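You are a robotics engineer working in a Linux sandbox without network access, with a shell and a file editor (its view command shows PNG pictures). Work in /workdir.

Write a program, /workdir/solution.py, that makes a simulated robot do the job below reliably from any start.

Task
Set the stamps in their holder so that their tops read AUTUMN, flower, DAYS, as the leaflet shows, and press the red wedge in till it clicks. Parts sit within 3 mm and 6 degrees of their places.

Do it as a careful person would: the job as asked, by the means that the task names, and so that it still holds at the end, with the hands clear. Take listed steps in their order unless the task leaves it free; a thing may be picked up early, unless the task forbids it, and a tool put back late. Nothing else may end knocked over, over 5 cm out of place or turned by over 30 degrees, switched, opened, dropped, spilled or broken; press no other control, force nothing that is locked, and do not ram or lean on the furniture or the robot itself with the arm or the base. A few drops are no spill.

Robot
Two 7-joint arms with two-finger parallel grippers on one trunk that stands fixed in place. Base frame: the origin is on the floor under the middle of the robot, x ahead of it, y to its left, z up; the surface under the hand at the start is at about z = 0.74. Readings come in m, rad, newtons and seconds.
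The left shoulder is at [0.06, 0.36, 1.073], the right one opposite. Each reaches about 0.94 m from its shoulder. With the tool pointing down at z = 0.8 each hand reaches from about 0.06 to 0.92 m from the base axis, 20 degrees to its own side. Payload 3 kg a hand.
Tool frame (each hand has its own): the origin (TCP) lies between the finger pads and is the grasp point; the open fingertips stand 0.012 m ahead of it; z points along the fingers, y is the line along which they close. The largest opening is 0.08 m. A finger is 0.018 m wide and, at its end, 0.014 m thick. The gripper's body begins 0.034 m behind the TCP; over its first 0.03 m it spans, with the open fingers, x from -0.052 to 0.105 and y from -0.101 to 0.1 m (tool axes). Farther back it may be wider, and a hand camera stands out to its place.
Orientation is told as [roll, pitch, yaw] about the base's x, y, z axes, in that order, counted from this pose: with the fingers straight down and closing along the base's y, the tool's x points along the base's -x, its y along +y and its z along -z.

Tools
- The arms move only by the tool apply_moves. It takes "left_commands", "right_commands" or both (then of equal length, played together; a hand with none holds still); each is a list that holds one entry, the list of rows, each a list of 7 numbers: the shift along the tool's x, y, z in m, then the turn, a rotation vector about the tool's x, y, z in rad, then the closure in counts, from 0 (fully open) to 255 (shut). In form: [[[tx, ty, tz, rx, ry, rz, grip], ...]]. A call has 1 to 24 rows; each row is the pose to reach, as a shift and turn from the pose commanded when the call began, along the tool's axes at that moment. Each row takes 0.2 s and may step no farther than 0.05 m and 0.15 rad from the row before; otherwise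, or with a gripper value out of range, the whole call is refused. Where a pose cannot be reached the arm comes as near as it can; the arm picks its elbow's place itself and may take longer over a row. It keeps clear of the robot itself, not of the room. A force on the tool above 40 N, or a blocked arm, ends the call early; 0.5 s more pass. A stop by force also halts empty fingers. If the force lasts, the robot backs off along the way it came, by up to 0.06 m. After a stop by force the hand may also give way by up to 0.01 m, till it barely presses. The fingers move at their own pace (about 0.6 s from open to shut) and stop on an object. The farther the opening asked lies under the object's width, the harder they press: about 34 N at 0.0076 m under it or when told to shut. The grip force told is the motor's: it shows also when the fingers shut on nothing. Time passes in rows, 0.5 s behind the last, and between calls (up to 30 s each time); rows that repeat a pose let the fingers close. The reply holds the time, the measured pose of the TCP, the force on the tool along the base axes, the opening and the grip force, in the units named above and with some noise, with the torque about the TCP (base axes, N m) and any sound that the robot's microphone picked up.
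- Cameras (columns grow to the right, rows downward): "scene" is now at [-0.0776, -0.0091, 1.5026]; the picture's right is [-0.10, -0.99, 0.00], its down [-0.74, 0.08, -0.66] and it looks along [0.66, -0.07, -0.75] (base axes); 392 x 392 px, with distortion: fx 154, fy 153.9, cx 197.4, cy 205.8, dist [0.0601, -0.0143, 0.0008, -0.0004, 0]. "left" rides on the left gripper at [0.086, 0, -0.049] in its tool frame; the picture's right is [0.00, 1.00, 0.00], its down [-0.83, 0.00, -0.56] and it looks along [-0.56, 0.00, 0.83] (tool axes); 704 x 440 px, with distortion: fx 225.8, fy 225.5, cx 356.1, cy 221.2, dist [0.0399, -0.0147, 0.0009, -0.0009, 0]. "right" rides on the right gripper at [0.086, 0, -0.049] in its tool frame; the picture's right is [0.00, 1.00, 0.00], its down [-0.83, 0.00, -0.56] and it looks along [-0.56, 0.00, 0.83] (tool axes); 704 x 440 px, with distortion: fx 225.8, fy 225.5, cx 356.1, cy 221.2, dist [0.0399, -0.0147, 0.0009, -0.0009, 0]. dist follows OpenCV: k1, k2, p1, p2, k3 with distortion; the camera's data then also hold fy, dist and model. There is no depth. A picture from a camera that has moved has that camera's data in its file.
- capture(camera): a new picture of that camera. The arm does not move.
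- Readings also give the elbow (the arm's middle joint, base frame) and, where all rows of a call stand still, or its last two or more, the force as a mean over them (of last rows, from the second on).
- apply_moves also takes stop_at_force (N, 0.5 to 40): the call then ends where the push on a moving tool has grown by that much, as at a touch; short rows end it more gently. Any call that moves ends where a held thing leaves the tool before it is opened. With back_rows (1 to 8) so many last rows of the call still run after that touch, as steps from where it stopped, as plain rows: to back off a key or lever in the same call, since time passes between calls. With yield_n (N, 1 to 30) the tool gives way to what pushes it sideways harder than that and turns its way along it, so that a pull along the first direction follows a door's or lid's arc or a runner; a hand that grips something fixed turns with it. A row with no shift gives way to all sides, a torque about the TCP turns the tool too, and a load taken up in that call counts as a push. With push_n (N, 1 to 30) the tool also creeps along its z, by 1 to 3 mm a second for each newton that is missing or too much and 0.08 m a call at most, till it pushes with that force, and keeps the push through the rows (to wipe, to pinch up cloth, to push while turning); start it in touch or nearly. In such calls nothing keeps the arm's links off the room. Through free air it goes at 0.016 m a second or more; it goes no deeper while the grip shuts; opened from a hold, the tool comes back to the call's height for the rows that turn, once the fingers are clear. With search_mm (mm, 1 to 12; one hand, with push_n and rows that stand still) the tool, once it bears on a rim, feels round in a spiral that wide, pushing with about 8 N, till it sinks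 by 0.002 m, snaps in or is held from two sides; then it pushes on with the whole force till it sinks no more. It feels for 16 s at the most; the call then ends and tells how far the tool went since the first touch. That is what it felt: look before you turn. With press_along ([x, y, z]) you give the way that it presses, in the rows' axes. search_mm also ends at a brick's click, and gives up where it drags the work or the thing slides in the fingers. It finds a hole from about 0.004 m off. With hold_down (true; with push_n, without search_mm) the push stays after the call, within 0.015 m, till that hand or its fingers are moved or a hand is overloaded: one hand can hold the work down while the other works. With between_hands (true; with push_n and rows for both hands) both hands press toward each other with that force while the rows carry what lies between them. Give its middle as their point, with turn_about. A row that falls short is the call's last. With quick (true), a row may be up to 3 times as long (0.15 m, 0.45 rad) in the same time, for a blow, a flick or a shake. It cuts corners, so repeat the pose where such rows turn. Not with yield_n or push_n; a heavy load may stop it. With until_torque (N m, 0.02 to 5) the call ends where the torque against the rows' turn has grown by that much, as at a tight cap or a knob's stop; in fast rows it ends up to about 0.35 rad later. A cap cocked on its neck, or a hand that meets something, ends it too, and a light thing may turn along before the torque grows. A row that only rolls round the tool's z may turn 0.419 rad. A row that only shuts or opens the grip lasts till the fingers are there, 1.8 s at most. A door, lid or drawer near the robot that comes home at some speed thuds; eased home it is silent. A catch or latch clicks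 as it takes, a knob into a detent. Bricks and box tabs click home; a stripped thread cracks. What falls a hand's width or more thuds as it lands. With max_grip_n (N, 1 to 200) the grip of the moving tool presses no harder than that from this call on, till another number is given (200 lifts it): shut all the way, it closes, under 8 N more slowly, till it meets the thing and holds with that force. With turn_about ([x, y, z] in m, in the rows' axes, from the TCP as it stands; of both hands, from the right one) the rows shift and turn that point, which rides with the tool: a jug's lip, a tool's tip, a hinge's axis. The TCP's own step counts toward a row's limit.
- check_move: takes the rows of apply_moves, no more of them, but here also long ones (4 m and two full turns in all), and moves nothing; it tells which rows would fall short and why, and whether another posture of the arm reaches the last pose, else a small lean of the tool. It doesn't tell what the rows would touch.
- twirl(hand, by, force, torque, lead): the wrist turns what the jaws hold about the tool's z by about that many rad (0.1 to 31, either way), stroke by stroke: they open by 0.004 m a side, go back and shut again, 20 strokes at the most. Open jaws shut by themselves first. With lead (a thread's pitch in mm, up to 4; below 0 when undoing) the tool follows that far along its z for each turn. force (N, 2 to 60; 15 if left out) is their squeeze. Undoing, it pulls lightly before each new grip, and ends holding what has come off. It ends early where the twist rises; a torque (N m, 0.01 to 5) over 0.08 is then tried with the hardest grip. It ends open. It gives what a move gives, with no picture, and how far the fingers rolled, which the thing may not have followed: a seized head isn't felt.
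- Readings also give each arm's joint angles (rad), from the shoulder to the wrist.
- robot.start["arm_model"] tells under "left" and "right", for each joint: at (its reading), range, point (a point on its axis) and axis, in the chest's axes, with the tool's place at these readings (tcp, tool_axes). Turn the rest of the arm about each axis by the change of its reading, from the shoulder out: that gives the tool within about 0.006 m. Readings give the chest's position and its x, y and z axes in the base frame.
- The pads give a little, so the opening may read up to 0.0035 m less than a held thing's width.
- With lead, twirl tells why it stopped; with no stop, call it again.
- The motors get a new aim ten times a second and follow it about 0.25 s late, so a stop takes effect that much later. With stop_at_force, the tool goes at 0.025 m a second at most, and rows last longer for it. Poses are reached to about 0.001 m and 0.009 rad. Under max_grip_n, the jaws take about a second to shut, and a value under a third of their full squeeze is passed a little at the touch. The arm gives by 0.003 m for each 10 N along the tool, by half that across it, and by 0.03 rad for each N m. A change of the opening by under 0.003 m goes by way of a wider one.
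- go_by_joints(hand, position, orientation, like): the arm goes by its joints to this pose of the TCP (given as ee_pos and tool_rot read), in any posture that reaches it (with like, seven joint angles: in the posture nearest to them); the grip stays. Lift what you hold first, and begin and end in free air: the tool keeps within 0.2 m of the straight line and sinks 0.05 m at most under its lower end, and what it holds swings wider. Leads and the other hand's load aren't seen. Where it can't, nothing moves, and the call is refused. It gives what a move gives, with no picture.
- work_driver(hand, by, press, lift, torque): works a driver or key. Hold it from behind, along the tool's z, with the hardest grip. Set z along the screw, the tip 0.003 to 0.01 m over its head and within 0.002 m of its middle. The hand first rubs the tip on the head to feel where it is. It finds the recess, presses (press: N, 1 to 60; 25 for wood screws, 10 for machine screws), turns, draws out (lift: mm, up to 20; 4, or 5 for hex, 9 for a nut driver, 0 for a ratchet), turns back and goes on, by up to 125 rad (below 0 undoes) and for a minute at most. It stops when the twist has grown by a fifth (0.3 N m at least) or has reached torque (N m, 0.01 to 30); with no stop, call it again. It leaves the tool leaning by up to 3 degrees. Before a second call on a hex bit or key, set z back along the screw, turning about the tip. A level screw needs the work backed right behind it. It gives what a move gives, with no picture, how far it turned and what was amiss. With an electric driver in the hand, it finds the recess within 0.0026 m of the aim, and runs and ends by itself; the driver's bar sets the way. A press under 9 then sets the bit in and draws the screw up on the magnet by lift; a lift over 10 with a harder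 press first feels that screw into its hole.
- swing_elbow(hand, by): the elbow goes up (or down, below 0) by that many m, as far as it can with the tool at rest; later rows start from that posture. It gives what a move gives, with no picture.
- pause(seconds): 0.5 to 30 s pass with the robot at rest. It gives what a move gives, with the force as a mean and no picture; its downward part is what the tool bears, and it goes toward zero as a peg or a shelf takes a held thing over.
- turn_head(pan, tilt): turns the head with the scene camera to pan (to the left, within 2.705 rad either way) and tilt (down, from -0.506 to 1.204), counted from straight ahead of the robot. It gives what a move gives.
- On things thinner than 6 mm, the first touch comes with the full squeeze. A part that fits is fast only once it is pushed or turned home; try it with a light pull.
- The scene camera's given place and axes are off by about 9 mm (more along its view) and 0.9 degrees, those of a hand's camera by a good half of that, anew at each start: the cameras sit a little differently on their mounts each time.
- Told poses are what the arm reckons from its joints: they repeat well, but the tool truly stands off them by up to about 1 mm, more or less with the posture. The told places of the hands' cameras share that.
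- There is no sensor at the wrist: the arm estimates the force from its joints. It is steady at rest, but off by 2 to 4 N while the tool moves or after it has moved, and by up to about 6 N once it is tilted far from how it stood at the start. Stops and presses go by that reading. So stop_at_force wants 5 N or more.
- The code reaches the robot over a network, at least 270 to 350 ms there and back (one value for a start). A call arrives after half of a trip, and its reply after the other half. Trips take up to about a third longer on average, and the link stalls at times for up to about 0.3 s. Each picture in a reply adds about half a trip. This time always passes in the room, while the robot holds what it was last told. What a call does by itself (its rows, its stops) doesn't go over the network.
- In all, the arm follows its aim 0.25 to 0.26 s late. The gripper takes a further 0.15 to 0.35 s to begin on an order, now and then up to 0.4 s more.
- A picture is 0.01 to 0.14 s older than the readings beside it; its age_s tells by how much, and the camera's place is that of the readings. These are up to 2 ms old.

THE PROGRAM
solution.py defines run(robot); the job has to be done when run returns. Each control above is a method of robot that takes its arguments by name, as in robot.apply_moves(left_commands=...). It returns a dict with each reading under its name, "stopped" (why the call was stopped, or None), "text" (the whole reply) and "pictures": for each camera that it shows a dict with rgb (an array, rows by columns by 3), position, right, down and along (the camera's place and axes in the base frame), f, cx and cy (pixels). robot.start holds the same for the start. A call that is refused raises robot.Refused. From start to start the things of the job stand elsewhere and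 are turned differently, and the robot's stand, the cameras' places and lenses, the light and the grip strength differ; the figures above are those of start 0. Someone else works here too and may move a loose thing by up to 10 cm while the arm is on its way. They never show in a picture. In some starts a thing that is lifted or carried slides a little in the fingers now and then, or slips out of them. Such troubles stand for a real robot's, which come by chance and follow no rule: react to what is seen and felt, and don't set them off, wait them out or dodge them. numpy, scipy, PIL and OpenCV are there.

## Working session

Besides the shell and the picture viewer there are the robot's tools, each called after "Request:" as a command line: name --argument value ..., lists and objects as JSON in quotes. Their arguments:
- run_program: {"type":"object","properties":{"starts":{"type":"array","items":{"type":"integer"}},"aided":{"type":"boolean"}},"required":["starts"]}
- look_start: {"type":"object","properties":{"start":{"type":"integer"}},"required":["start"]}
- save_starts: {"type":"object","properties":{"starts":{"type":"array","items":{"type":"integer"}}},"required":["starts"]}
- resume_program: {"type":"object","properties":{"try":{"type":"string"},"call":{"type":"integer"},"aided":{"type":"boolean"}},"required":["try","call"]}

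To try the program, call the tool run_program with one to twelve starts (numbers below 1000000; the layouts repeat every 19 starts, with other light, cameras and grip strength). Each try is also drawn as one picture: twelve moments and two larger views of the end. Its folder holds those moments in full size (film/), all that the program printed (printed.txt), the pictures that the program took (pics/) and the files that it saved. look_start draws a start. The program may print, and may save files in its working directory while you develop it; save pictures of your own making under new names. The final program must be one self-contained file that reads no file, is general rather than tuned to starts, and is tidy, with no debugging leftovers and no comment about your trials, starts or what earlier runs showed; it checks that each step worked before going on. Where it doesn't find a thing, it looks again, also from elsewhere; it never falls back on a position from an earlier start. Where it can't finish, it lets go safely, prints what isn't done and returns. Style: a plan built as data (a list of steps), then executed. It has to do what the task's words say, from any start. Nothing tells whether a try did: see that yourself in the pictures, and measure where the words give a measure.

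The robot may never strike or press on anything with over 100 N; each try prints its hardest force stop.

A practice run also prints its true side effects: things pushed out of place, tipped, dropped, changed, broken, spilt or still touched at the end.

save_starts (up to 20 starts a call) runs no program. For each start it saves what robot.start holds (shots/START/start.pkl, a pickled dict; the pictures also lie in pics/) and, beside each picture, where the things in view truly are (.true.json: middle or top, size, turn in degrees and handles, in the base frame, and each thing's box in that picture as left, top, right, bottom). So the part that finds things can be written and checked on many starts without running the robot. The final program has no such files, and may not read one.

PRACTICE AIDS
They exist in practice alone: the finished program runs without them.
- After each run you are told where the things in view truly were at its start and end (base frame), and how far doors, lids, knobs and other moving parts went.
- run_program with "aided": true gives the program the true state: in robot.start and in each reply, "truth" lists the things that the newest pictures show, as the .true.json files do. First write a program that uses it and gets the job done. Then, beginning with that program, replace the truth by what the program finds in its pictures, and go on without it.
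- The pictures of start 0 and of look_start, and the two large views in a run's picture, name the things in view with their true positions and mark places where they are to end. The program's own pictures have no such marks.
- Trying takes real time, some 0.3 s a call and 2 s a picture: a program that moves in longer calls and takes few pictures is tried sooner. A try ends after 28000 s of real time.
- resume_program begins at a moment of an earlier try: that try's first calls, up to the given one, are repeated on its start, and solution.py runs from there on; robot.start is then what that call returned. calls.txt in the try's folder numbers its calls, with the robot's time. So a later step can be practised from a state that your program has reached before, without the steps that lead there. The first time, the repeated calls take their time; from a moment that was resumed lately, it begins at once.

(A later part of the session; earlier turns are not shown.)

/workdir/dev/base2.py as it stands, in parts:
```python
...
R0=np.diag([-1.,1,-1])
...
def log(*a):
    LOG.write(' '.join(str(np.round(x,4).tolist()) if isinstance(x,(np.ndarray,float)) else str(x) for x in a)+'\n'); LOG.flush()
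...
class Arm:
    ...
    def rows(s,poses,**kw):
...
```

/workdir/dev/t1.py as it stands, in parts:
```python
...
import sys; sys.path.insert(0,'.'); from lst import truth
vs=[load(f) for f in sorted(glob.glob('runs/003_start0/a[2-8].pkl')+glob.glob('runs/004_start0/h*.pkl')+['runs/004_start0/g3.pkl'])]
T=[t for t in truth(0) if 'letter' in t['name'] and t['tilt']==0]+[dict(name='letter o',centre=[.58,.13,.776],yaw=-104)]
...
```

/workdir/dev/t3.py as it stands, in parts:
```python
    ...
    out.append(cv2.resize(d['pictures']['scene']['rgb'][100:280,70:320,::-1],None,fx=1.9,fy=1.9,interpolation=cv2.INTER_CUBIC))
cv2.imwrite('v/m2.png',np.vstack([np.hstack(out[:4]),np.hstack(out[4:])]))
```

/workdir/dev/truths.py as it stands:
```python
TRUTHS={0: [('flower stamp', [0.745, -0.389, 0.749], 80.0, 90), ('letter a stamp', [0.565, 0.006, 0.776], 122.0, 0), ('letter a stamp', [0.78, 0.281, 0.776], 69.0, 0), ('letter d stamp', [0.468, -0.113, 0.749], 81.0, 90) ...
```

View /workdir/v/m1.png

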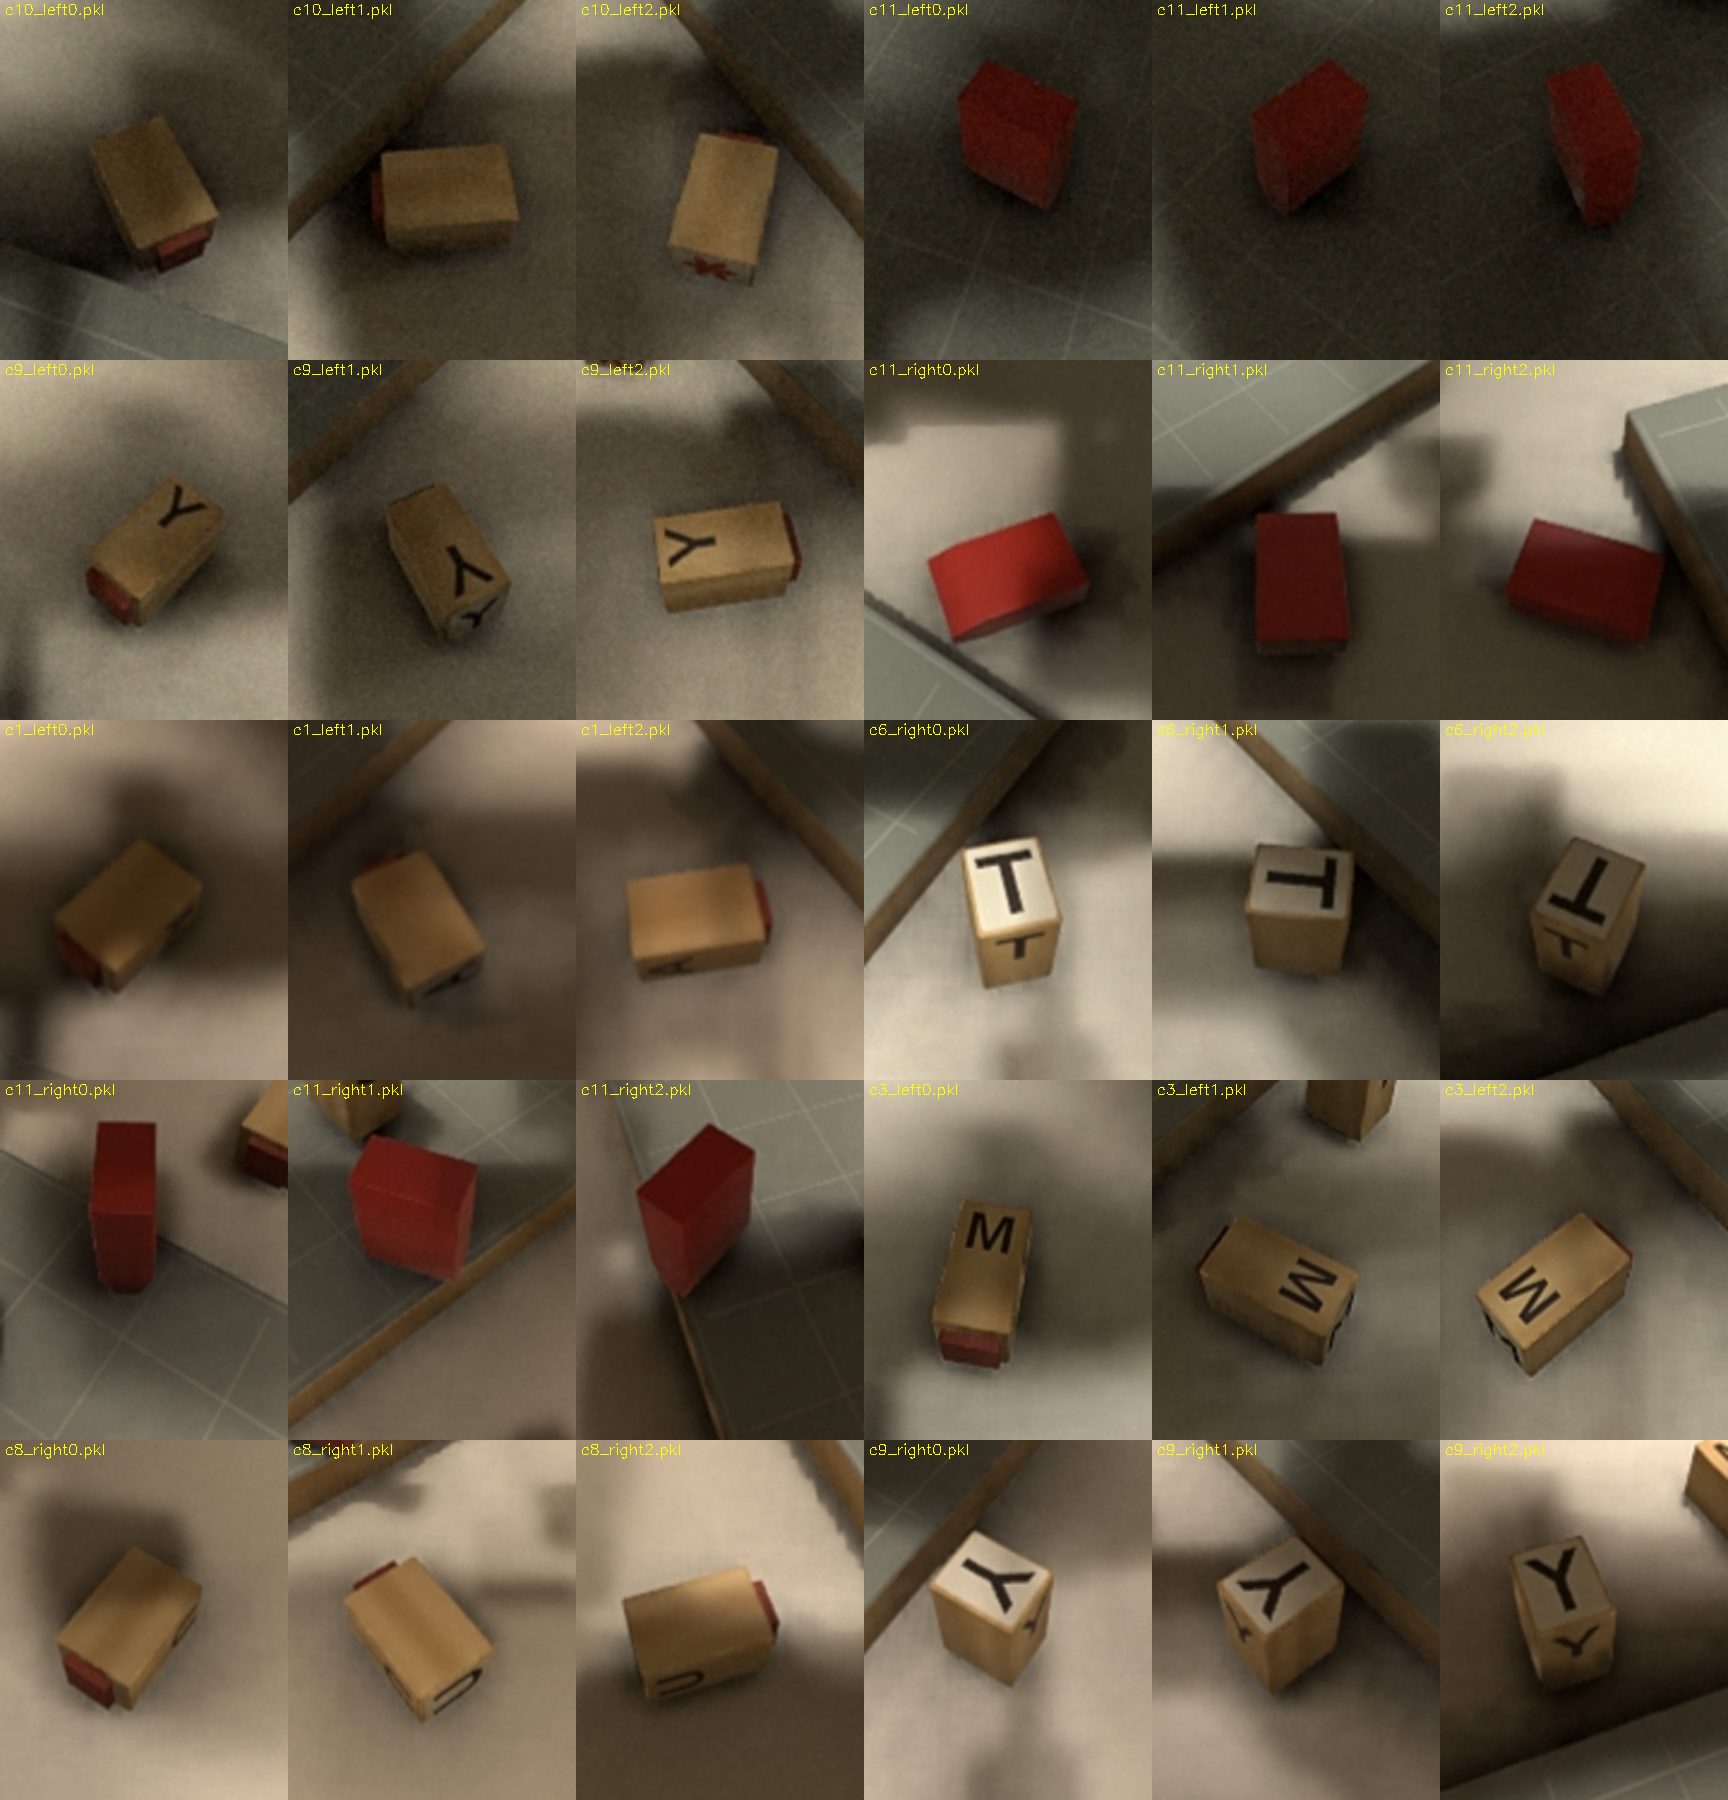

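```bash
cd /workdir; cat > dev/vis1.py <<'E'
import numpy as np, cv2, pickle, glob, itertools, time
from scipy.spatial.transform import Rotation as Rot
from scipy.optimize import least_squares
MM=.001
def arc(cx,cy,rx,ry,a0,a1):
    t=np.radians(np.linspace(a0,a1,13)); return list(zip(cx+rx*np.cos(t),cy+ry*np.sin(t)))
STROKES={
 'A':[[(-5.5,-8.2),(0,6.6),(5.5,-8.2)],[(-3.6,-3.2),(3.6,-3.2)]],
 'U':[[(-4.9,8)]+arc(0,-2,4.9,4.7,180,360)+[(4.9,8)]],
 'T':[[(-5.4,6.6),(5.4,6.6)],[(0,6.6),(0,-8)]],
 'M':[[(-5.6,-8),(-5.6,6.8),(0,-1.2),(5.6,6.8),(5.6,-8)]],
 'N':[[(-5.2,-8),(-5.2,6.8),(5.2,-6.8),(5.2,8)]],
 'D':[[(-1,6.6),(-5,6.6),(-5,-6.6)]+arc(-1,0,6.3,6.6,-90,90)],
 'Y':[[(-5.2,8),(0,-.8),(5.2,8)],[(0,-.8),(0,-8)]],
 'S':[arc(0,3.4,3.5,3.3,30,250)+arc(0,-3.4,3.6,3.3,70,-150)],
 'E':[[(3.6,6.6),(-3.4,6.6),(-3.4,-6.6),(3.6,-6.6)],[(-3.4,0),(3.4,0)]],
 'O':[arc(0,0,5.7,6.7,0,180)+arc(0,0,5.7,6.7,180,360)],
 'R':[[(-4.3,-8),(-4.3,6.6)]+arc(-1,3.2,3.8,3.4,90,-90)+[(-4.3,-.2)],[(-.5,-.2),(5.2,-8)]],
 '*':[[(5.5*np.cos(a),5.5*np.sin(a)),(-5.5*np.cos(a),-5.5*np.sin(a))] for a in np.radians([0,60,120])]}
class View:
    def __init__(s,p,cal=None):
        s.rgb=p['rgb']; s.pos0=np.array(p['position'])
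        u,_,vt=np.linalg.svd(np.column_stack([p['right'],p['down'],p['along']])); s.R0=u@vt
        s.K=np.array([p['f'],p['fy'],p['cx'],p['cy']]); s.d=np.array(p['dist']); s.set(np.zeros(10) if cal is None else cal)
        s.f=s.rgb.astype(np.float32); s.ink=s.f[...,1].copy()
    def set(s,c):
        s.cal=c; s.pos=s.pos0+s.R0@c[:3]; s.R=s.R0@Rot.from_rotvec(c[3:6]).as_matrix()
    def project(s,P):
        c=s.cal; q=(np.asarray(P)-s.pos)@s.R
        z=np.maximum(q[...,2],1e-4); x=q[...,0]/z; y=q[...,1]/z; r2=np.minimum(x*x+y*y,4.0)
        k1,k2,p1,p2,k3=s.d; k1=k1+c[9]
        g=1+k1*r2+k2*r2*r2
        xd=x*g+2*p1*x*y+p2*(r2+2*x*x); yd=y*g+p1*(r2+2*y*y)+2*p2*x*y
        return np.stack([s.K[0]*(1+c[6])*xd+s.K[2]+c[7],s.K[1]*(1+c[6])*yd+s.K[3]+c[8]],-1)
    def sample(s,img,P,interp=cv2.INTER_LINEAR):
        uv=s.project(P).astype(np.float32); sh=uv.shape[:-1]
        uv=uv.reshape(-1,sh[-1],2)
        return cv2.remap(img,uv,None,interp).reshape(sh+img.shape[2:])
    def inside(s,P):
        uv=s.project(P); q=(P-s.pos)@s.R
        return (uv>1).all(-1)&(uv<np.array(s.rgb.shape[1::-1])-2).all(-1)&(np.hypot(q[...,0],q[...,1])<1.55*q[...,2])
def load(f,cal=None):
    d=pickle.load(open(f,'rb')); c=list(d['pictures'])[0]
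    v=View(d['pictures'][c],cal); v.cam=c; v.truth=d.get('truth'); v.name=f; v.arm=d.get('arm'); return v
def draw(ch,blur):
    im=np.zeros((300,300),np.uint8)
    for st in STROKES[ch]:
        cv2.polylines(im,[np.round((np.array(st)*10+149.5)*16).astype(np.int32)],False,255,22,cv2.LINE_AA,4)
    im[:72]=0; im[228:]=0
    return 1-cv2.GaussianBlur(im.astype(np.float32)/255,(0,0),blur*10)
def look(im,u,v): return cv2.remap(im,(u*10+149.5).astype(np.float32),(v*10+149.5).astype(np.float32),cv2.INTER_LINEAR,borderValue=1)
def unit(a):
    a=a-a.mean(-1,keepdims=True); return a/(np.linalg.norm(a,axis=-1,keepdims=True)+1e-6)
NAMES=list(STROKES)
LU,LV=[a.ravel() for a in np.meshgrid(np.linspace(-7,7,19),np.linspace(-9,9,25))]
FINE={c:unit(look(draw(c,.55),LU[None],LV[None])[0]) for c in NAMES}
YAWS=np.radians(np.arange(0,360,10))
def bank():
    X,Y=[a.ravel() for a in np.meshgrid(np.arange(-11,12.),np.arange(-11,12.),indexing='ij')]
    U=np.cos(YAWS)[:,None]*X+np.sin(YAWS)[:,None]*Y; V=-np.sin(YAWS)[:,None]*X+np.cos(YAWS)[:,None]*Y
    M=((abs(U)<7.3)&(abs(V)<9.3)).astype(np.float32); T=np.array([look(draw(c,.8),U,V) for c in NAMES])
    T=(T-(T*M).sum(-1,keepdims=True)/M.sum(-1,keepdims=True))*M
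    return M,(T/np.linalg.norm(T,axis=-1,keepdims=True)).reshape(-1,len(X)).astype(np.float32)
MASKS,BANK=bank()
def climb(fn,x,step,rounds=5):
    x=np.array(x,float); step=np.array(step,float); D=np.array(list(itertools.product((0,-1,1),repeat=len(x))))
    for _ in range(5*rounds):
        s=fn(x+D*step); k=np.argmax(s); x=x+D[k]*step
        if k==0:
            step=step/2; rounds-=1
            if not rounds: break
    return x,s[k]
def label_points(X,z):
    c,s=np.cos(X[:,2:3]),np.sin(X[:,2:3])
    return np.stack([X[:,:1]+(c*LU-s*LV)*MM,X[:,1:2]+(s*LU+c*LV)*MM,np.full((len(X),len(LU)),z)],-1)
def find_letters(v,z,box):
    xs=np.arange(box[0],box[1],MM); ys=np.arange(box[2],box[3],MM)
    P=np.stack([*np.meshgrid(xs,ys,indexing='ij'),np.full((len(xs),len(ys)),z)],-1)
    d=P-v.pos; dist=np.linalg.norm(d,axis=-1)
    ok=v.inside(P)&(dist*dist/-d[...,2]<.50)&(-d[...,2]>.3*dist)
    G=cv2.GaussianBlur(v.sample(v.ink,P),(0,0),.6)
    ink=1-(G+4)/(cv2.morphologyEx(G,cv2.MORPH_CLOSE,cv2.getStructuringElement(cv2.MORPH_ELLIPSE,(7,7)))+4)
    dens=cv2.blur(ink*(ink>.1),(15,15))
    ok=cv2.erode(ok.astype(np.uint8),np.ones((23,23),np.uint8),borderValue=0)>0
    I,J=np.nonzero(ok&(dens>.035)&(dens>.7*cv2.dilate(dens,np.ones((9,9)))))
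    W=np.lib.stride_tricks.sliding_window_view(G,(23,23))[I-11,J-11].reshape(len(I),529)
    W=W-W.mean(1,keepdims=True)
    var=(W*W)@MASKS.T-(W@MASKS.T)**2/MASKS.sum(1)
    S=((W@BANK.T).reshape(len(I),len(NAMES),36)/np.sqrt(var+500)[:,None]).reshape(len(I),-1) if len(I) else np.zeros((0,1))
    best=S.max(1); out=[]
    while len(best) and best.max()>.6:
        k=np.argmax(best); near=np.hypot(I-I[k],J-J[k]); tries=[]
        loc=np.nonzero(near<4)[0]; Sl=S[loc].reshape(len(loc),len(NAMES),36)
        for n in np.argsort(-Sl.max((0,2)))[:3]:
            if Sl[:,n].max()<best[k]-.1: continue
            a,b=np.unravel_index(np.argmax(Sl[:,n]),Sl[:,n].shape)
            x,sc=climb(lambda X:unit(v.sample(v.ink,label_points(X,z)))@FINE[NAMES[n]],[xs[I[loc[a]]],ys[J[loc[a]]],YAWS[b]],[.0005,.0005,.05],4)
            tries.append((sc,NAMES[n],x))
        tries.sort(key=lambda t:-t[0]); sc,ch,x=tries[0]
        pts=label_points(x[None],z); col=v.sample(v.f,pts)[0][FINE[ch]>.7*FINE[ch].max()].mean(0)
        out.append(dict(ch=ch,x=x,score=sc,second=tries[1][0] if len(tries)>1 else 0,uv=v.project([*x[:2],z]),col=col,view=v,n=len(I)))
        best=np.where(near<14,0,best)
    return out
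E
cat > dev/t4.py <<'E'
from vis1 import *
from truths import TRUTHS
res={}
for s in [0,7,14,3]:
    T=TRUTHS[s]; e=[t for t in T if t[0]=='letter e stamp'][0][1]; B=np.array([e[0]+.045,e[1]-.26])
    if s==0: T=T+[('letter o stamp',[.58,.13,.776],-104,0)]
    T=[('*' if 'flower' in t[0] else t[0][7].upper(),np.array(t[1]),t[2]) for t in T if t[3]==0 and t[0].endswith('stamp')]
    for f in sorted(glob.glob(f'runs/006_start{s}/[sc]*_*.pkl')):
        v=load(f); t0=time.time(); D=find_letters(v,.794,[B[0]-.3,B[0]+.19,B[1]-.48,B[1]+.4]); dt=time.time()-t0
        o=[]
        for d in D:
            t=min(T,key=lambda t:np.linalg.norm(t[1][:2]-d['x'][:2])); e=np.linalg.norm(t[1][:2]-d['x'][:2])
            good=t[0]==d['ch'] and e<.03
            d['true']=t if good else None
            o.append(f"{d['ch']}{'' if good else '!'+(t[0] if e<.015 else '')}{d['score']*100:.0f}"+('' if good else f"/{np.log(d['col'][0]/d['col'][2]):.1f}"))
            d['view']=f
        res[f]=D
        if '/s_' in f: print(s,f.split('/')[-1][:-4],f'{dt:.2f}',D[0]['n'] if D else 0,' '.join(o))
pickle.dump(res,open('dev/det.pkl','wb'))
E
python3 dev/t4.py
```

```text
0 s_left0 0.45 2112 O93 E95 *!70/0.6 A!67/0.5 T!65/0.4 A!61/0.5 E62 *!60/0.8 E!65/0.5 T!58/0.4
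0 s_left1 0.57 4552 E96 A94 M90 T!77/0.2 A!72/0.6 *!68/0.3 *!65/0.4 T!66/0.2 *!65/0.4 E!63/0.2 T!64/0.2 T!68/0.2 *!61/0.5 T!64/0.2 T!61/-0.0 T!64/0.1 T!65/0.2 *!60/-0.3 E!60/-0.0 E!60/-0.0 M60
0 s_left2 0.96 9356 U95 *!82/-0.2 T!69/0.2 T!68/0.2 T!70/0.2 T!67/0.2 *!65/0.2 T!68/0.2 T!71/0.2 T!68/0.2 T!64/0.4 T!67/0.2 *!68/0.2 T!68/0.2 T!69/0.2 Y!65/0.4 M60 *!61/0.1 E!60/-0.1 E!64/0.2 A!61/0.7 *!60/-0.1 *!60/-0.1 T!61/0.2 T!65/0.3 S!R63/0.2 *!59/-0.1 T!65/0.2 *!63/0.1 *!56/-0.2 *!58/0.4 M!55/-0.2 M56 *!59/-0.0 *!57/0.3
0 s_left3 0.30 2117 T99 A94 O92 E93 T!75/0.4 *!67/0.4 T!64/0.0 A!67/0.2 T!65/0.0 R!T58/0.2 A!65/0.3 E!63/0.2 M!54/0.2
0 s_left4 0.54 3319 O93 *!69/0.3 T!70/0.6 T!65/0.8 *!65/0.4 T!67/0.2 T!67/0.2 T!66/0.2 A!63/0.6 T!67/0.2 T!66/0.2 T!67/0.2 T!63/0.6 Y!63/0.6 A!61/-0.3
0 s_left5 0.36 1647 E94 O90 A81 T!69/0.5 T!64/0.4 *!58/0.3 A!66/0.6 *!58/0.3 A!61/0.6
0 s_right0 0.26 1971 *!68/0.4 T!66/0.4 A!72/0.3 T!68/0.5 A!69/0.4 *!62/0.6 T!65/0.5
0 s_right1 0.62 4992 Y94 U94 S92 R95 *!83/-0.1 *!74/0.5 *!71/0.4 *!69/0.4 T!68/0.5 *!69/0.4 *!68/0.4 T!68/0.6 *!66/0.5 T!65/0.2 *!64/0.5 *!63/0.0 T!63/0.5 T!63/0.5 *!63/-0.2 T!Y63/0.3 *!61/0.5 E!61/-0.0 E!60/-0.0 T!63/0.2 T!60/0.2 E!59/0.6
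0 s_right2 0.97 9055 U94 R94 S90 Y89 N86 T!86/0.2 *!75/0.7 *!70/0.3 T!80/0.2 *!83/0.1 *!72/0.5 T!69/0.2 *!68/0.5 *!70/0.6 M!66/0.9 *!65/0.3 A!65/0.5 *!66/0.4 T!65/0.2 *!63/0.4 T!64/0.2 *!63/-0.0 *!62/-0.0 *!62/-0.1 *!62/-0.1 T!65/0.3 E!62/0.2 *!61/-0.1 *!60/-0.1 *!Y62/0.8 T!63/0.2 *!60/-0.0 E!62/0.4 A!66/0.6 T!62/0.2 T!N61/0.5 E!59/-0.3 *!58/-0.0 *!57/-0.4 T!56/-0.4 E!59/-0.3 T!63/0.3 *!59/0.7 T!56/0.7 *!61/1.0
0 s_right3 0.33 2616 A92 T92 Y!72/0.3 T!68/0.1 *!67/0.8 *!68/0.7 T63 A!59/0.6 N!67/0.3 T!61/0.3 E!59/0.4 A!61/1.2
0 s_right4 0.44 5010 T97 Y95 R94 T!70/0.4 Y74 T!Y74/0.2 S88 *!82/-0.2 T66 T!69/0.5 T!69/0.2 R!66/0.9 T!64/0.3 T!64/0.8 *!63/0.4 T!66/0.2 A!62/0.7 A!62/0.8 *!63/0.8 *!61/0.4 A!61/0.3 *!59/0.4 T!56/0.6 T!61/0.5 E!56/0.5
0 s_right5 0.20 1354 T97 R95 *!65/0.2 *!61/0.4 M!R59/0.5 *!57/0.6 *!58/0.4
7 s_left0 0.33 2287 U96 E90 N93 A87 O80 *!74/0.8 T!65/0.5 *!61/0.5 *!61/0.7 A!61/0.5 A!60/0.4 T!56/0.5 E!58/0.6
7 s_left1 0.60 4575 A92 S92 D91 E92 *!73/0.5 *!69/0.4 *!65/0.6 T!67/0.3 *!64/0.5 *!63/0.5 E!63/0.3 T!65/0.3 E!63/0.3 T!63/0.2 T!63/0.3 T!62/0.3 *!62/-0.1 *!61/0.4 T!63/0.3 E!59/0.1 *!59/0.6 E!58/0.1 M!57/0.3
7 s_left2 0.75 7709 Y95 D92 R92 S89 *!83/-0.1 M79 A!68/0.3 T!70/0.3 T!69/0.3 T!69/0.3 A!68/0.5 *!64/0.6 T!66/0.4 A!65/0.5 T!63/0.3 T!67/0.3 *!62/0.1 T!64/0.3 T!64/0.3 *!61/0.1 T!63/0.4 T!63/0.3 *!61/0.1 *!61/0.1 A!63/0.5 *!64/0.2 *!58/-0.1 T!64/0.5 *!57/-0.1 U!61/0.6 A!58/0.3 *!59/-0.0 *!58/0.1
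7 s_left3 0.43 3592 U97 Y92 E92 T89 U91 S85 *81 O79 *!74/0.8 T!75/0.5 T!71/0.4 *!69/0.6 T!67/0.1 T!65/0.2 T!N64/0.3 *!66/1.1 Y!63/0.6 *!63/0.4 T!68/0.3 *!57/0.4
7 s_left4 0.64 4829 U93 U93 D91 *88 S88 O79 T!72/0.7 *67 T!65/0.5 T!68/0.3 T!68/0.3 T!65/1.0 U!63/0.8 T!63/0.5 T!67/0.3 A!63/0.7 T!67/0.3 T!67/0.3 A!68/0.5 *!62/0.6 A!62/0.5 *!62/-0.1 T!67/0.3 T!66/0.7 E!61/0.8 M!58/-0.1 A!58/0.5 T!60/0.9 M!55/-0.1
7 s_left5 0.50 3978 N97 U95 Y93 U94 S90 E91 *83 O80 *!70/0.9 T!68/0.7 T!63/0.5 R!68/0.9 *!63/0.5 A!63/0.5 E!67/0.9 A!59/0.9 T!59/0.5 A!58/0.7 A!59/0.4 E!60/0.7 A!59/0.4 A!59/0.6 A!57/0.7 R!59/0.8
7 s_right0 0.25 1736 T93 A!72/0.5 A!70/0.4 A!69/0.2 T!66/0.5 *!62/0.5 T!61/0.4 T!56/0.4
7 s_right1 0.63 4792 R95 *!83/-0.2 *!74/0.5 T!72/0.4 *!68/0.4 *!68/0.3 *!66/0.4 M!67/0.7 *!66/0.4 T!71/0.2 T!63/0.2 *!61/0.5 E!64/0.6 T!66/0.2 T!65/0.2 T!64/0.2 E!63/0.2 *!60/-0.2 A!63/0.2 T!64/0.5 E!64/0.2 *!62/0.0 Y!63/0.4 E!58/-0.0 *!61/0.2 E!57/-0.0 T!65/0.2
7 s_right2 1.12 10217 Y95 R96 S94 M82 *!71/0.6 *!72/0.2 T!71/0.2 T!71/0.2 *!68/0.4 T!69/0.2 *!66/0.3 T!66/0.3 M!66/0.8 *!65/0.4 *!66/0.5 T!67/0.2 *!64/0.2 *!64/0.4 T!66/0.2 T!66/0.2 T!64/0.2 T!67/0.2 *!61/-0.0 T!65/0.2 *!61/-0.1 T!65/0.2 *!61/-0.0 T!63/0.2 *!61/-0.0 *!60/-0.1 E!58/-0.3 *!60/-0.0 T!68/0.2 A!66/0.2 *!59/-0.1 *!60/-0.0 *!58/0.2 *!59/-0.0 A!64/0.6 E!60/0.2 E!59/-0.3 E!57/-0.2 A!57/-0.2 E!58/0.4 T!58/-0.3 A!64/0.4
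7 s_right3 0.36 2862 U98 *94 Y93 T94 *!71/0.7 T!70/0.8 T!66/0.3 T!66/0.0 T!67/0.3 A!69/0.2 T!63/0.7 A!61/0.2 *!59/0.8 M!59/0.2 E!59/0.4
7 s_right4 0.54 4297 R96 T!88/0.1 T!74/0.1 T!69/0.5 *!67/0.7 *!65/0.2 T!62/0.2 T!67/0.2 T!63/0.3 T!66/0.2 T!65/0.2 *!61/0.8 T!65/0.2 *!60/0.3 T!65/0.2 T!60/0.5 T!65/0.2 *!62/0.4 *!59/0.6 *!58/0.3 A!65/0.3 A!61/0.3 *!56/0.5
7 s_right5 0.29 1733 Y96 R95 T90 *!67/0.3 Y!67/0.3 A!61/0.2 T!59/0.2 *!60/0.4 A!Y57/0.3 A!56/0.3
14 s_left0 0.46 3614 A91 A91 E92 O82 *!69/0.5 T!71/0.8 *!64/0.4 E!64/0.5 T!67/0.5 *!65/0.6 A!64/0.6 *!63/0.5 M!60/1.0 A!61/0.5 *!68/0.8 *!63/0.8 T!A58/0.3
14 s_left1 0.62 5059 D95 A92 E92 *!68/0.4 T!69/0.2 *!66/0.5 T!71/0.2 T!69/0.2 T!67/0.2 T!63/0.2 *!63/0.5 *!63/0.4 *!62/0.1 T!66/0.2 *!60/0.5 A60 *!58/0.2 A!60/-0.3 R!59/0.8 A!60/0.3 *!59/-0.0 E!59/-0.0 *!62/0.5
14 s_left2 0.54 7576 T98 D90 *!83/-0.2 M82 T!74/0.2 T!71/0.2 T!70/0.2 R94 *!66/0.3 T!72/0.2 T!70/0.2 T!66/0.3 A!65/0.4 T!64/0.3 T!67/0.2 *!62/-0.0 A!64/0.4 T!64/0.2 *!59/0.3 *!61/0.0 *!59/-0.0 T!61/0.2 Y!68/0.7 A!60/0.4 T!66/0.3 *!57/-0.2 *!66/0.1
14 s_left3 0.37 3634 N98 E93 A90 D91 M85 Y!77/0.5 *!69/0.9 A!68/0.4 T!68/0.1 T!68/0.4 *!67/0.4 T65 *!63/0.8 A!65/0.4 O67 *!60/0.2 E!61/0.5 T!57/0.3 *!57/0.2 T!60/0.8
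14 s_left4 0.59 5348 A91 M86 D89 O79 A!73/0.6 T!65/0.8 T!63/0.4 *!63/0.5 Y!64/0.7 T!67/0.2 *!63/0.4 T!67/0.2 *!61/0.3 T!66/0.2 T!67/0.2 *!59/0.0 A!59/0.3 T!67/0.2 Y!64/0.6 A!59/-0.2 T!67/0.2 *!60/0.3 T!66/0.2 R!59/1.0 M!57/-0.2 E!57/-0.0 T!64/0.2 M!54/-0.2 T!58/0.3
14 s_left5 0.36 3156 E92 D88 A88 M81 O78 A!65/0.4 *!60/0.4 E!62/0.4 E!D60/0.6 T!62/0.5 A!62/0.7 A!58/0.7 A!62/0.8
14 s_right0 0.32 2522 U96 N96 S87 T81 Y!78/0.5 T!73/0.5 A!71/0.5 A!68/0.3 T!66/0.5 T!61/0.5 *!62/0.6 *!59/0.4 *!55/0.4
14 s_right1 0.54 4804 T97 R92 *!83/-0.2 S88 *!72/0.5 *!70/0.4 *!67/0.4 *!67/0.5 M!66/0.8 *!67/0.4 T!64/0.3 *!67/0.4 T!64/0.2 *!61/-0.2 *!60/0.5 E!60/0.0 E!60/0.0 E!61/0.4 E!59/0.0 A!63/0.2 *!58/0.4 E!59/0.6 T!64/0.2 T!63/0.2 *!57/-0.2 T!61/0.2
14 s_right2 0.99 9506 U96 T97 R93 D91 M83 *!70/0.7 *!69/0.3 A!72/0.4 *!67/0.6 T!68/0.1 T!69/0.2 *!64/0.5 *!65/0.3 M!64/0.9 *!64/0.5 E!65/0.4 *!65/0.5 *!78/0.1 T!68/0.2 T!66/0.2 *!62/0.9 T!64/0.2 A!61/0.7 *!59/-0.1 T!66/0.2 *!59/-0.1 T!57/-0.0 *!59/-0.0 *!59/-0.0 E!60/-0.0 *!59/-0.0 E!59/-0.2 *!59/-0.0 *!59/-0.0 T!63/0.2 *!59/-0.0 E!58/-0.0 R!56/-0.3 T!58/0.5 E!57/-0.3 T!62/0.2 R!65/0.8
14 s_right3 0.62 4357 U96 T97 N93 M82 *!71/0.3 *!74/0.7 Y!73/0.5 T!70/0.1 A!68/0.5 A!70/0.8 Y!72/0.2 T!70/0.4 *!65/0.2 A!64/0.6 *!61/0.4 *!65/0.7 T63 T!64/0.3 E!62/0.5 T!64/0.5 A!59/0.3 *!57/0.5 A!58/0.4 A!66/0.3 T!61/0.6 T!58/0.4 E!58/0.4
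14 s_right4 0.63 5516 U94 R91 T95 N94 T!67/0.4 T!65/0.6 T!68/0.8 T!63/0.3 T!72/0.2 A!67/0.4 T!63/0.3 *!61/0.8 T!68/0.2 A!64/0.4 E!60/0.5 T!63/0.2 T!60/0.4 T!63/0.2 *!58/0.4 T!63/0.2 M!61/-0.2 E!59/0.6 T!62/0.2 *!56/0.3 Y!62/0.4
14 s_right5 0.25 2565 T95 R91 N93 M82 *!75/0.5 R!74/0.8 *!64/0.3 *!64/0.3 *!59/0.4 E!61/0.6 M!61/0.5 M57
3 s_left0 0.34 2060 E96 A94 O92 *!70/0.5 *!63/0.4 *!62/0.7 A!61/0.4 T!61/0.2 T!59/0.4 T!62/0.4 A!58/0.4
3 s_left1 0.51 4042 E95 T!75/0.2 *!67/0.3 T!66/0.2 *!65/0.4 *!64/0.4 *!63/0.3 E!61/-0.1 E!61/-0.0 T!64/0.2 T!67/0.2 T!65/0.2 *!59/0.5 E!60/-0.0 E!60/-0.0 T!62/0.4 A!57/-0.3 Y!60/0.4 T!61/0.4
3 s_left2 0.78 8951 D95 R96 A94 *86 *!82/-0.2 *!69/0.4 T!72/0.2 *!68/0.2 T!71/0.2 T!70/0.2 T!70/0.2 T!69/0.2 T!71/0.2 T!66/0.2 T!65/0.2 E!62/0.2 T!63/0.6 Y!64/0.4 E!63/0.2 *!62/0.1 T!67/0.2 T!66/0.2 E!61/0.2 *!61/-0.0 *!60/-0.0 *!59/0.3 *!59/-0.0 R!64/0.6 T!60/0.1 T!60/0.2 Y!63/0.2 *!57/-0.0 N!60/0.7 *!59/-0.0 E!57/-0.3 T!61/0.2
3 s_left3 0.45 3280 U96 N99 *92 E93 Y91 O90 A92 A!68/0.3 T!68/0.7 T!62/0.1 M!69/0.7 T!66/0.3 M!62/0.3 A!63/0.3 T!68/0.0 T!59/0.2 E!62/0.4 T!61/0.2 T!58/0.5 *!56/0.2
3 s_left4 0.45 3863 A94 O90 T!65/0.7 T!66/0.2 A!64/0.5 *!62/0.4 T!66/0.2 T!66/0.2 A!61/0.5 T!64/0.6 E!62/0.5 T!66/0.2 *!58/0.3 T!60/0.6 Y!60/0.2 U!59/0.5 *59
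3 s_left5 0.32 2394 E96 A93 O91 *88 T!70/0.5 T!62/0.4 *!59/0.3 E!61/0.4 A59 E!60/-0.0 A!61/0.6
3 s_right0 0.34 1909 T98 U97 Y90 T!69/0.8 A!68/0.3 T!66/0.5 A!66/0.5 T!63/0.6 *!63/0.4 *!61/0.6 E!62/0.6 *!57/0.3
3 s_right1 0.61 4544 R95 S92 *!82/-0.1 *!72/0.5 *!71/0.4 *!69/0.5 *!69/0.4 *!68/0.4 M!68/0.8 *!66/0.4 T!70/0.5 *!67/0.5 T!66/0.2 *!63/0.1 *!63/0.5 T!66/0.2 *!63/0.4 T!66/0.2 T!64/0.2 T!64/0.5 *!60/0.5 E!61/0.7 E!61/0.0 *!58/-0.2 E!60/0.0 T!64/0.3
3 s_right2 1.03 9394 R96 A93 *89 D91 S77 *!72/0.7 A!68/0.4 *!70/0.3 M!66/0.9 A!67/0.4 *!66/0.5 T!66/0.3 *!64/0.3 T!62/0.6 Y!65/0.5 E!62/0.2 E!62/0.2 E!64/0.2 T!66/0.3 E!64/0.2 T!68/0.4 *!63/0.3 E!63/0.2 E!63/0.2 E!62/0.2 E!64/0.2 *60 E!62/0.2 *!60/-0.0 *!60/-0.0 *!60/-0.0 *!60/-0.0 *!60/-0.0 *!59/-0.0 E!59/-0.1 *!59/-0.0 R!57/-0.2 *!60/0.0 *!59/-0.0 E!57/-0.2 A!D56/0.4
3 s_right3 0.55 4245 T99 N99 A94 U96 *89 Y91 A93 T!71/0.4 T!69/0.1 *!71/0.6 A71 T!67/0.1 *!71/0.8 *63 A!63/0.5 T!61/0.2 A!62/0.4 T!59/0.5 T!64/0.3 E!64/0.5 *!60/0.5 *!59/0.5 A61 A!R58/0.8 E!59/0.6
3 s_right4 0.65 5487 R97 N99 A91 U95 *!81/-0.1 *!72/0.5 *!67/0.3 T!67/0.5 T!69/0.8 A!65/0.3 *!64/0.5 T!67/0.2 T!71/0.2 *!64/0.4 T!67/0.2 T!67/0.2 T!63/0.3 T!A63/0.2 T!65/0.2 T!65/0.2 *!60/0.8 A!59/0.7 T!61/0.6 T!62/0.7 *!59/0.3 *!62/0.5 T!56/0.6 Y!63/0.9 R!58/0.6
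3 s_right5 0.33 2021 T97 U96 N99 *93 A94 R96 *!73/0.6 *!69/0.3 R!66/0.8 *!59/0.4 T!61/0.5 *!57/0.7 T!66/0.8 *!57/0.5
```

```bash
cd /workdir; cat > dev/t5.py <<'E'
from vis1 import *
np.set_printoptions(precision=2,suppress=True,linewidth=200)
res=pickle.load(open('dev/det.pkl','rb'))
def ba(obs,views,intr,z0=None):
    keys=sorted({k for _,k,_,_ in obs}); cams=sorted({views[f].cam for f,_,_,_ in obs})
    P0=np.array([[*k[1:],] for k in keys]); nc=10*len(cams)
    sig=np.array([.005]*3+[.009]*3+([.01,2,2,.01] if intr else [1e-6,1e-4,1e-4,1e-6]))
    byv={}
    for f,k,uv,w in obs: byv.setdefault(f,[]).append((keys.index(k),uv,w))
    def fn(x):
        r=[x[:nc]]; P=np.column_stack([P0+x[nc+1:].reshape(-1,2)*MM,np.full(len(P0),.794+x[nc]*MM)])
        for f,o in byv.items():
            v=views[f]; i=cams.index(v.cam); v.set(x[10*i:10*i+10]*sig)
            r.append(((v.project(P[[a[0] for a in o]])-[a[1] for a in o])*np.array([a[2] for a in o])[:,None]).ravel())
        return np.concatenate(r)
    s=least_squares(fn,np.zeros(nc+1+2*len(keys)),loss='soft_l1',f_scale=1.5)
    return {c:s.x[10*i:10*i+10]*sig for i,c in enumerate(cams)},s.x[nc],s.x[nc+1:].reshape(-1,2),keys,s.fun[nc:]
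cals={}
for s in [0,7,14,3]:
  for which,intr in [('s',0),('s',1),('sc',1)]:
    views={f:load(f) for f in res if f'start{s}/' in f and f.split('/')[-1][0] in which}
    obs=[(f,(d['ch'],*d['true'][1][:2]),d['uv'],1/.5) for f in views for d in res[f] if d['true'] and d['score']>.78 and d['true'][1][2]>.77]
    cal,z,dP,keys,r=ba(obs,views,intr)
    print(s,which,intr,'n',len(obs),'rms px %.2f'%(np.sqrt(np.mean(r**2))*.5),'dz %.2f'%z,'dP mean',dP.mean(0),'sd',dP.std(0))
    for c in cal: print('    ',c[0],cal[c]*[1000,1000,1000,1000,1000,1000,100,1,1,100])
  cals[s]=(cal,z,{k:np.array(k[1:])+p*MM for k,p in zip(keys,dP)})
pickle.dump(cals,open('dev/cals.pkl','wb'))
E
python3 dev/t5.py
```

```text
0 s 0 n 31 rms px 2.18 dz 1.37 dP mean [-0.05 -0.52] sd [0.48 0.43]
     l [-1.86  3.34  4.6  -0.13  2.18  7.69  0.   -0.   -0.    0.  ]
     r [ 0.43 -3.44 -3.44  2.49 -3.47 -1.65  0.   -0.    0.   -0.  ]
0 s 1 n 31 rms px 2.12 dz 0.83 dP mean [ 0.05 -0.42] sd [0.36 0.4 ]
     l [-2.57  2.27  4.26 -2.76  3.83  8.31  0.21 -0.58 -0.55  0.45]
     r [ 0.26 -3.76 -3.35  0.85 -3.57 -1.65  0.17 -0.29  0.27  0.03]
0 sc 1 n 38 rms px 1.91 dz 0.86 dP mean [ 0.14 -0.5 ] sd [0.36 0.35]
     l [-2.47  2.17  4.23 -2.37  4.35  8.04  0.18 -0.31 -0.81  0.51]
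     r [ 0.4  -4.26 -3.64 -1.3  -4.29 -1.41  0.33 -0.19  0.13  0.  ]
7 s 0 n 46 rms px 0.37 dz 1.93 dP mean [-1.2   0.18] sd [0.28 0.23]
     l [-3.28 -0.09 -4.2  -2.45 -0.8   2.98  0.    0.   -0.    0.  ]
     r [ 2.03  5.53  1.58 13.7   5.42 -2.96 -0.   -0.    0.    0.  ]
7 s 1 n 46 rms px 0.35 dz 1.90 dP mean [-1.16  0.19] sd [0.29 0.23]
     l [-2.86 -0.42 -4.89 -2.85 -1.01  2.85  0.42  0.49 -0.37  0.04]
     r [ 1.38  5.83  1.7  13.25  4.9  -2.41 -0.06 -1.11  0.55  0.02]
7 sc 1 n 49 rms px 0.35 dz 1.61 dP mean [-1.21  0.19] sd [0.31 0.23]
     l [-3.15 -0.43 -4.65 -2.82 -0.79  3.2   0.36  0.23 -0.2   0.09]
     r [ 1.38  5.64  1.89 13.07  5.56 -2.44 -0.03 -0.92  0.56  0.06]
14 s 0 n 48 rms px 2.14 dz -0.88 dP mean [-1.09 -0.22] sd [0.3  0.41]
     l [ 3.16 -0.98 -3.44  0.78  5.47  2.85  0.    0.   -0.    0.  ]
     r [-2.73 -0.89 -4.29 -3.57  2.   -1.3  -0.   -0.    0.    0.  ]
14 s 1 n 48 rms px 2.08 dz -0.91 dP mean [-1.04 -0.18] sd [0.31 0.38]
     l [ 4.25 -2.01 -5.84 -1.01  4.39  2.92  1.57  1.24 -1.08 -0.01]
     r [-3.49 -0.51 -2.63 -2.48  1.28 -0.79 -1.09 -1.22  0.27  0.14]
14 sc 1 n 55 rms px 1.96 dz -0.38 dP mean [-1.1  -0.02] sd [0.28 0.31]
     l [ 2.94 -0.87 -4.27  3.01  4.34  4.1   0.3  -0.52 -0.86  0.18]
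     r [-3.93  0.31 -2.31  0.75  1.55 -0.96 -1.59 -1.87  0.19  0.19]
3 s 0 n 44 rms px 0.33 dz 1.07 dP mean [ 0.09 -0.8 ] sd [0.48 0.26]
     l [-4.42  1.39  4.11 -3.6   4.95 -9.57  0.    0.    0.   -0.  ]
     r [-3.19 -0.96  0.83  6.4   5.01  2.38  0.    0.   -0.    0.  ]
3 s 1 n 44 rms px 0.32 dz 0.97 dP mean [ 0.12 -0.81] sd [0.49 0.26]
     l [-4.08  1.18  3.68 -4.24  4.99 -9.77  0.38  0.52 -0.09 -0.05]
     r [-3.25 -1.32  0.39  5.97  5.27  2.38  0.37 -0.01 -0.37 -0.03]
3 sc 1 n 52 rms px 3.83 dz 1.62 dP mean [ 0.23 -0.82] sd [0.52 0.25]
     l [ -3.71   1.57   3.08  -4.78   4.93 -10.44   0.42   0.99   0.23  -0.08]
     r [-3.73 -1.15  1.3   5.53  3.98  3.15 -0.32 -0.92 -0.36 -0.24]
```

```bash
cd /workdir; cat > dev/t6.py <<'E'
from vis1 import *
from truths import TRUTHS
cals=pickle.load(open('dev/cals.pkl','rb'))
U,V=np.meshgrid((np.arange(260)-129.5)*.1,(np.arange(300)-149.5)*.1)
acc={c:[] for c in NAMES}
for s in [0,7,14,3]:
    cal,dz,pos=cals[s]; T=TRUTHS[s]
    if s==0: T=T+[('letter o stamp',[.58,.13,.776],-104,0)]
    files=glob.glob(f'runs/006_start{s}/[sc]*_*.pkl')+(glob.glob('runs/003_start0/a[2-8].pkl')+glob.glob('runs/004_start0/h?.pkl') if s==0 else [])
    for f in files:
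        v=load(f); v.set(cal[v.cam])
        for t in T:
            if t[3] or not t[0].endswith('stamp'): continue
            ch='*' if 'flower' in t[0] else t[0][7].upper(); z=t[1][2]+.018+dz*MM; c=np.array([*t[1][:2],z]); d=c-v.pos; dist=np.linalg.norm(d)
            q=dist*dist/-d[2]
            if q>.24 or -d[2]<.55*dist or not v.inside(c+np.array([[.015,.015,0],[-.015,.015,0],[.015,-.015,0],[-.015,-.015,0]])).all(): continue
            x,sc=climb(lambda X:unit(v.sample(v.ink,label_points(X,z)))@FINE[ch],[*c[:2],np.radians(t[2])],[.0007,.0007,.03],6)
            if sc<.76: continue
            yaw=np.radians(t[2]); cs,sn=np.cos(yaw),np.sin(yaw)
            P=np.stack([x[0]+(cs*U-sn*V)*MM,x[1]+(sn*U+cs*V)*MM,np.full_like(U,z)],-1)
            im=v.sample(v.f,P,cv2.INTER_CUBIC); im=im/np.percentile(im[60:240,60:200],80,axis=(0,1))
            acc[ch].append((im,1/q**3,np.degrees(x[2]-yaw)))
mean={c:sum(a*w for a,w,_ in acc[c])/sum(w for a,w,_ in acc[c]) for c in NAMES}
print({c:(len(acc[c]),round(float(np.mean([a[2] for a in acc[c]])),1)) for c in NAMES})
pickle.dump(mean,open('dev/mean.pkl','wb'))
ims=[]
for c in NAMES:
    im=(mean[c][::-1,:,::-1]*220).clip(0,255).astype(np.uint8).copy()
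    cv2.rectangle(im,(40,40),(219,259),(255,0,0),1)
    for st in STROKES[c]: cv2.polylines(im,[np.round(np.array(st)*[10,-10]+[129.5,149.5]).astype(np.int32)],False,(0,255,0),1)
    ims.append(im)
cv2.imwrite('v/m1.png',np.vstack([np.hstack(ims[:6]),np.hstack(ims[6:])]))
# holder
cal,dz,pos=cals[0]; rows=[]
for f in ['runs/003_start0/a4.pkl','runs/004_start0/h3.pkl','runs/004_start0/h5.pkl','runs/004_start0/h0.pkl']:
    v=load(f); v.set(cal[v.cam]); res=.0002
    Y,X=np.meshgrid(-.02+.15-(np.arange(1750)+.5)*res,.755+.03-(np.arange(300)+.5)*res)
    im=v.sample(v.f,np.stack([X,Y,np.full_like(X,.7785+dz*MM)],-1),cv2.INTER_CUBIC)[:,:,::-1].clip(0,255)
    im=(255*(im/255)**.6).astype(np.uint8).copy()
    for y in range(-200,151,10): cv2.line(im,(750-y*5,0),(750-y*5,12),(0,255,255)); cv2.putText(im,str(y),(740-y*5,24),0,.35,(0,255,255))
    for x in range(-25,26,5): cv2.line(im,(0,150-x*5),(12,150-x*5),(0,255,255)); cv2.putText(im,str(x),(14,154-x*5),0,.35,(0,255,255))
    rows.append(im)
cv2.imwrite('v/m2.png',np.vstack(rows))
E
python3 dev/t6.py
```

```text
Traceback (most recent call last):
  File "/workdir/dev/t6.py", line 23, in <module>
    mean={c:sum(a*w for a,w,_ in acc[c])/sum(w for a,w,_ in acc[c]) for c in NAMES}
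            ~~~~~~~~~~~~~~~~~~~~~~~~~~~~^~~~~~~~~~~~~~~~~~~~~~~~~~~
ZeroDivisionError: division by zero
```

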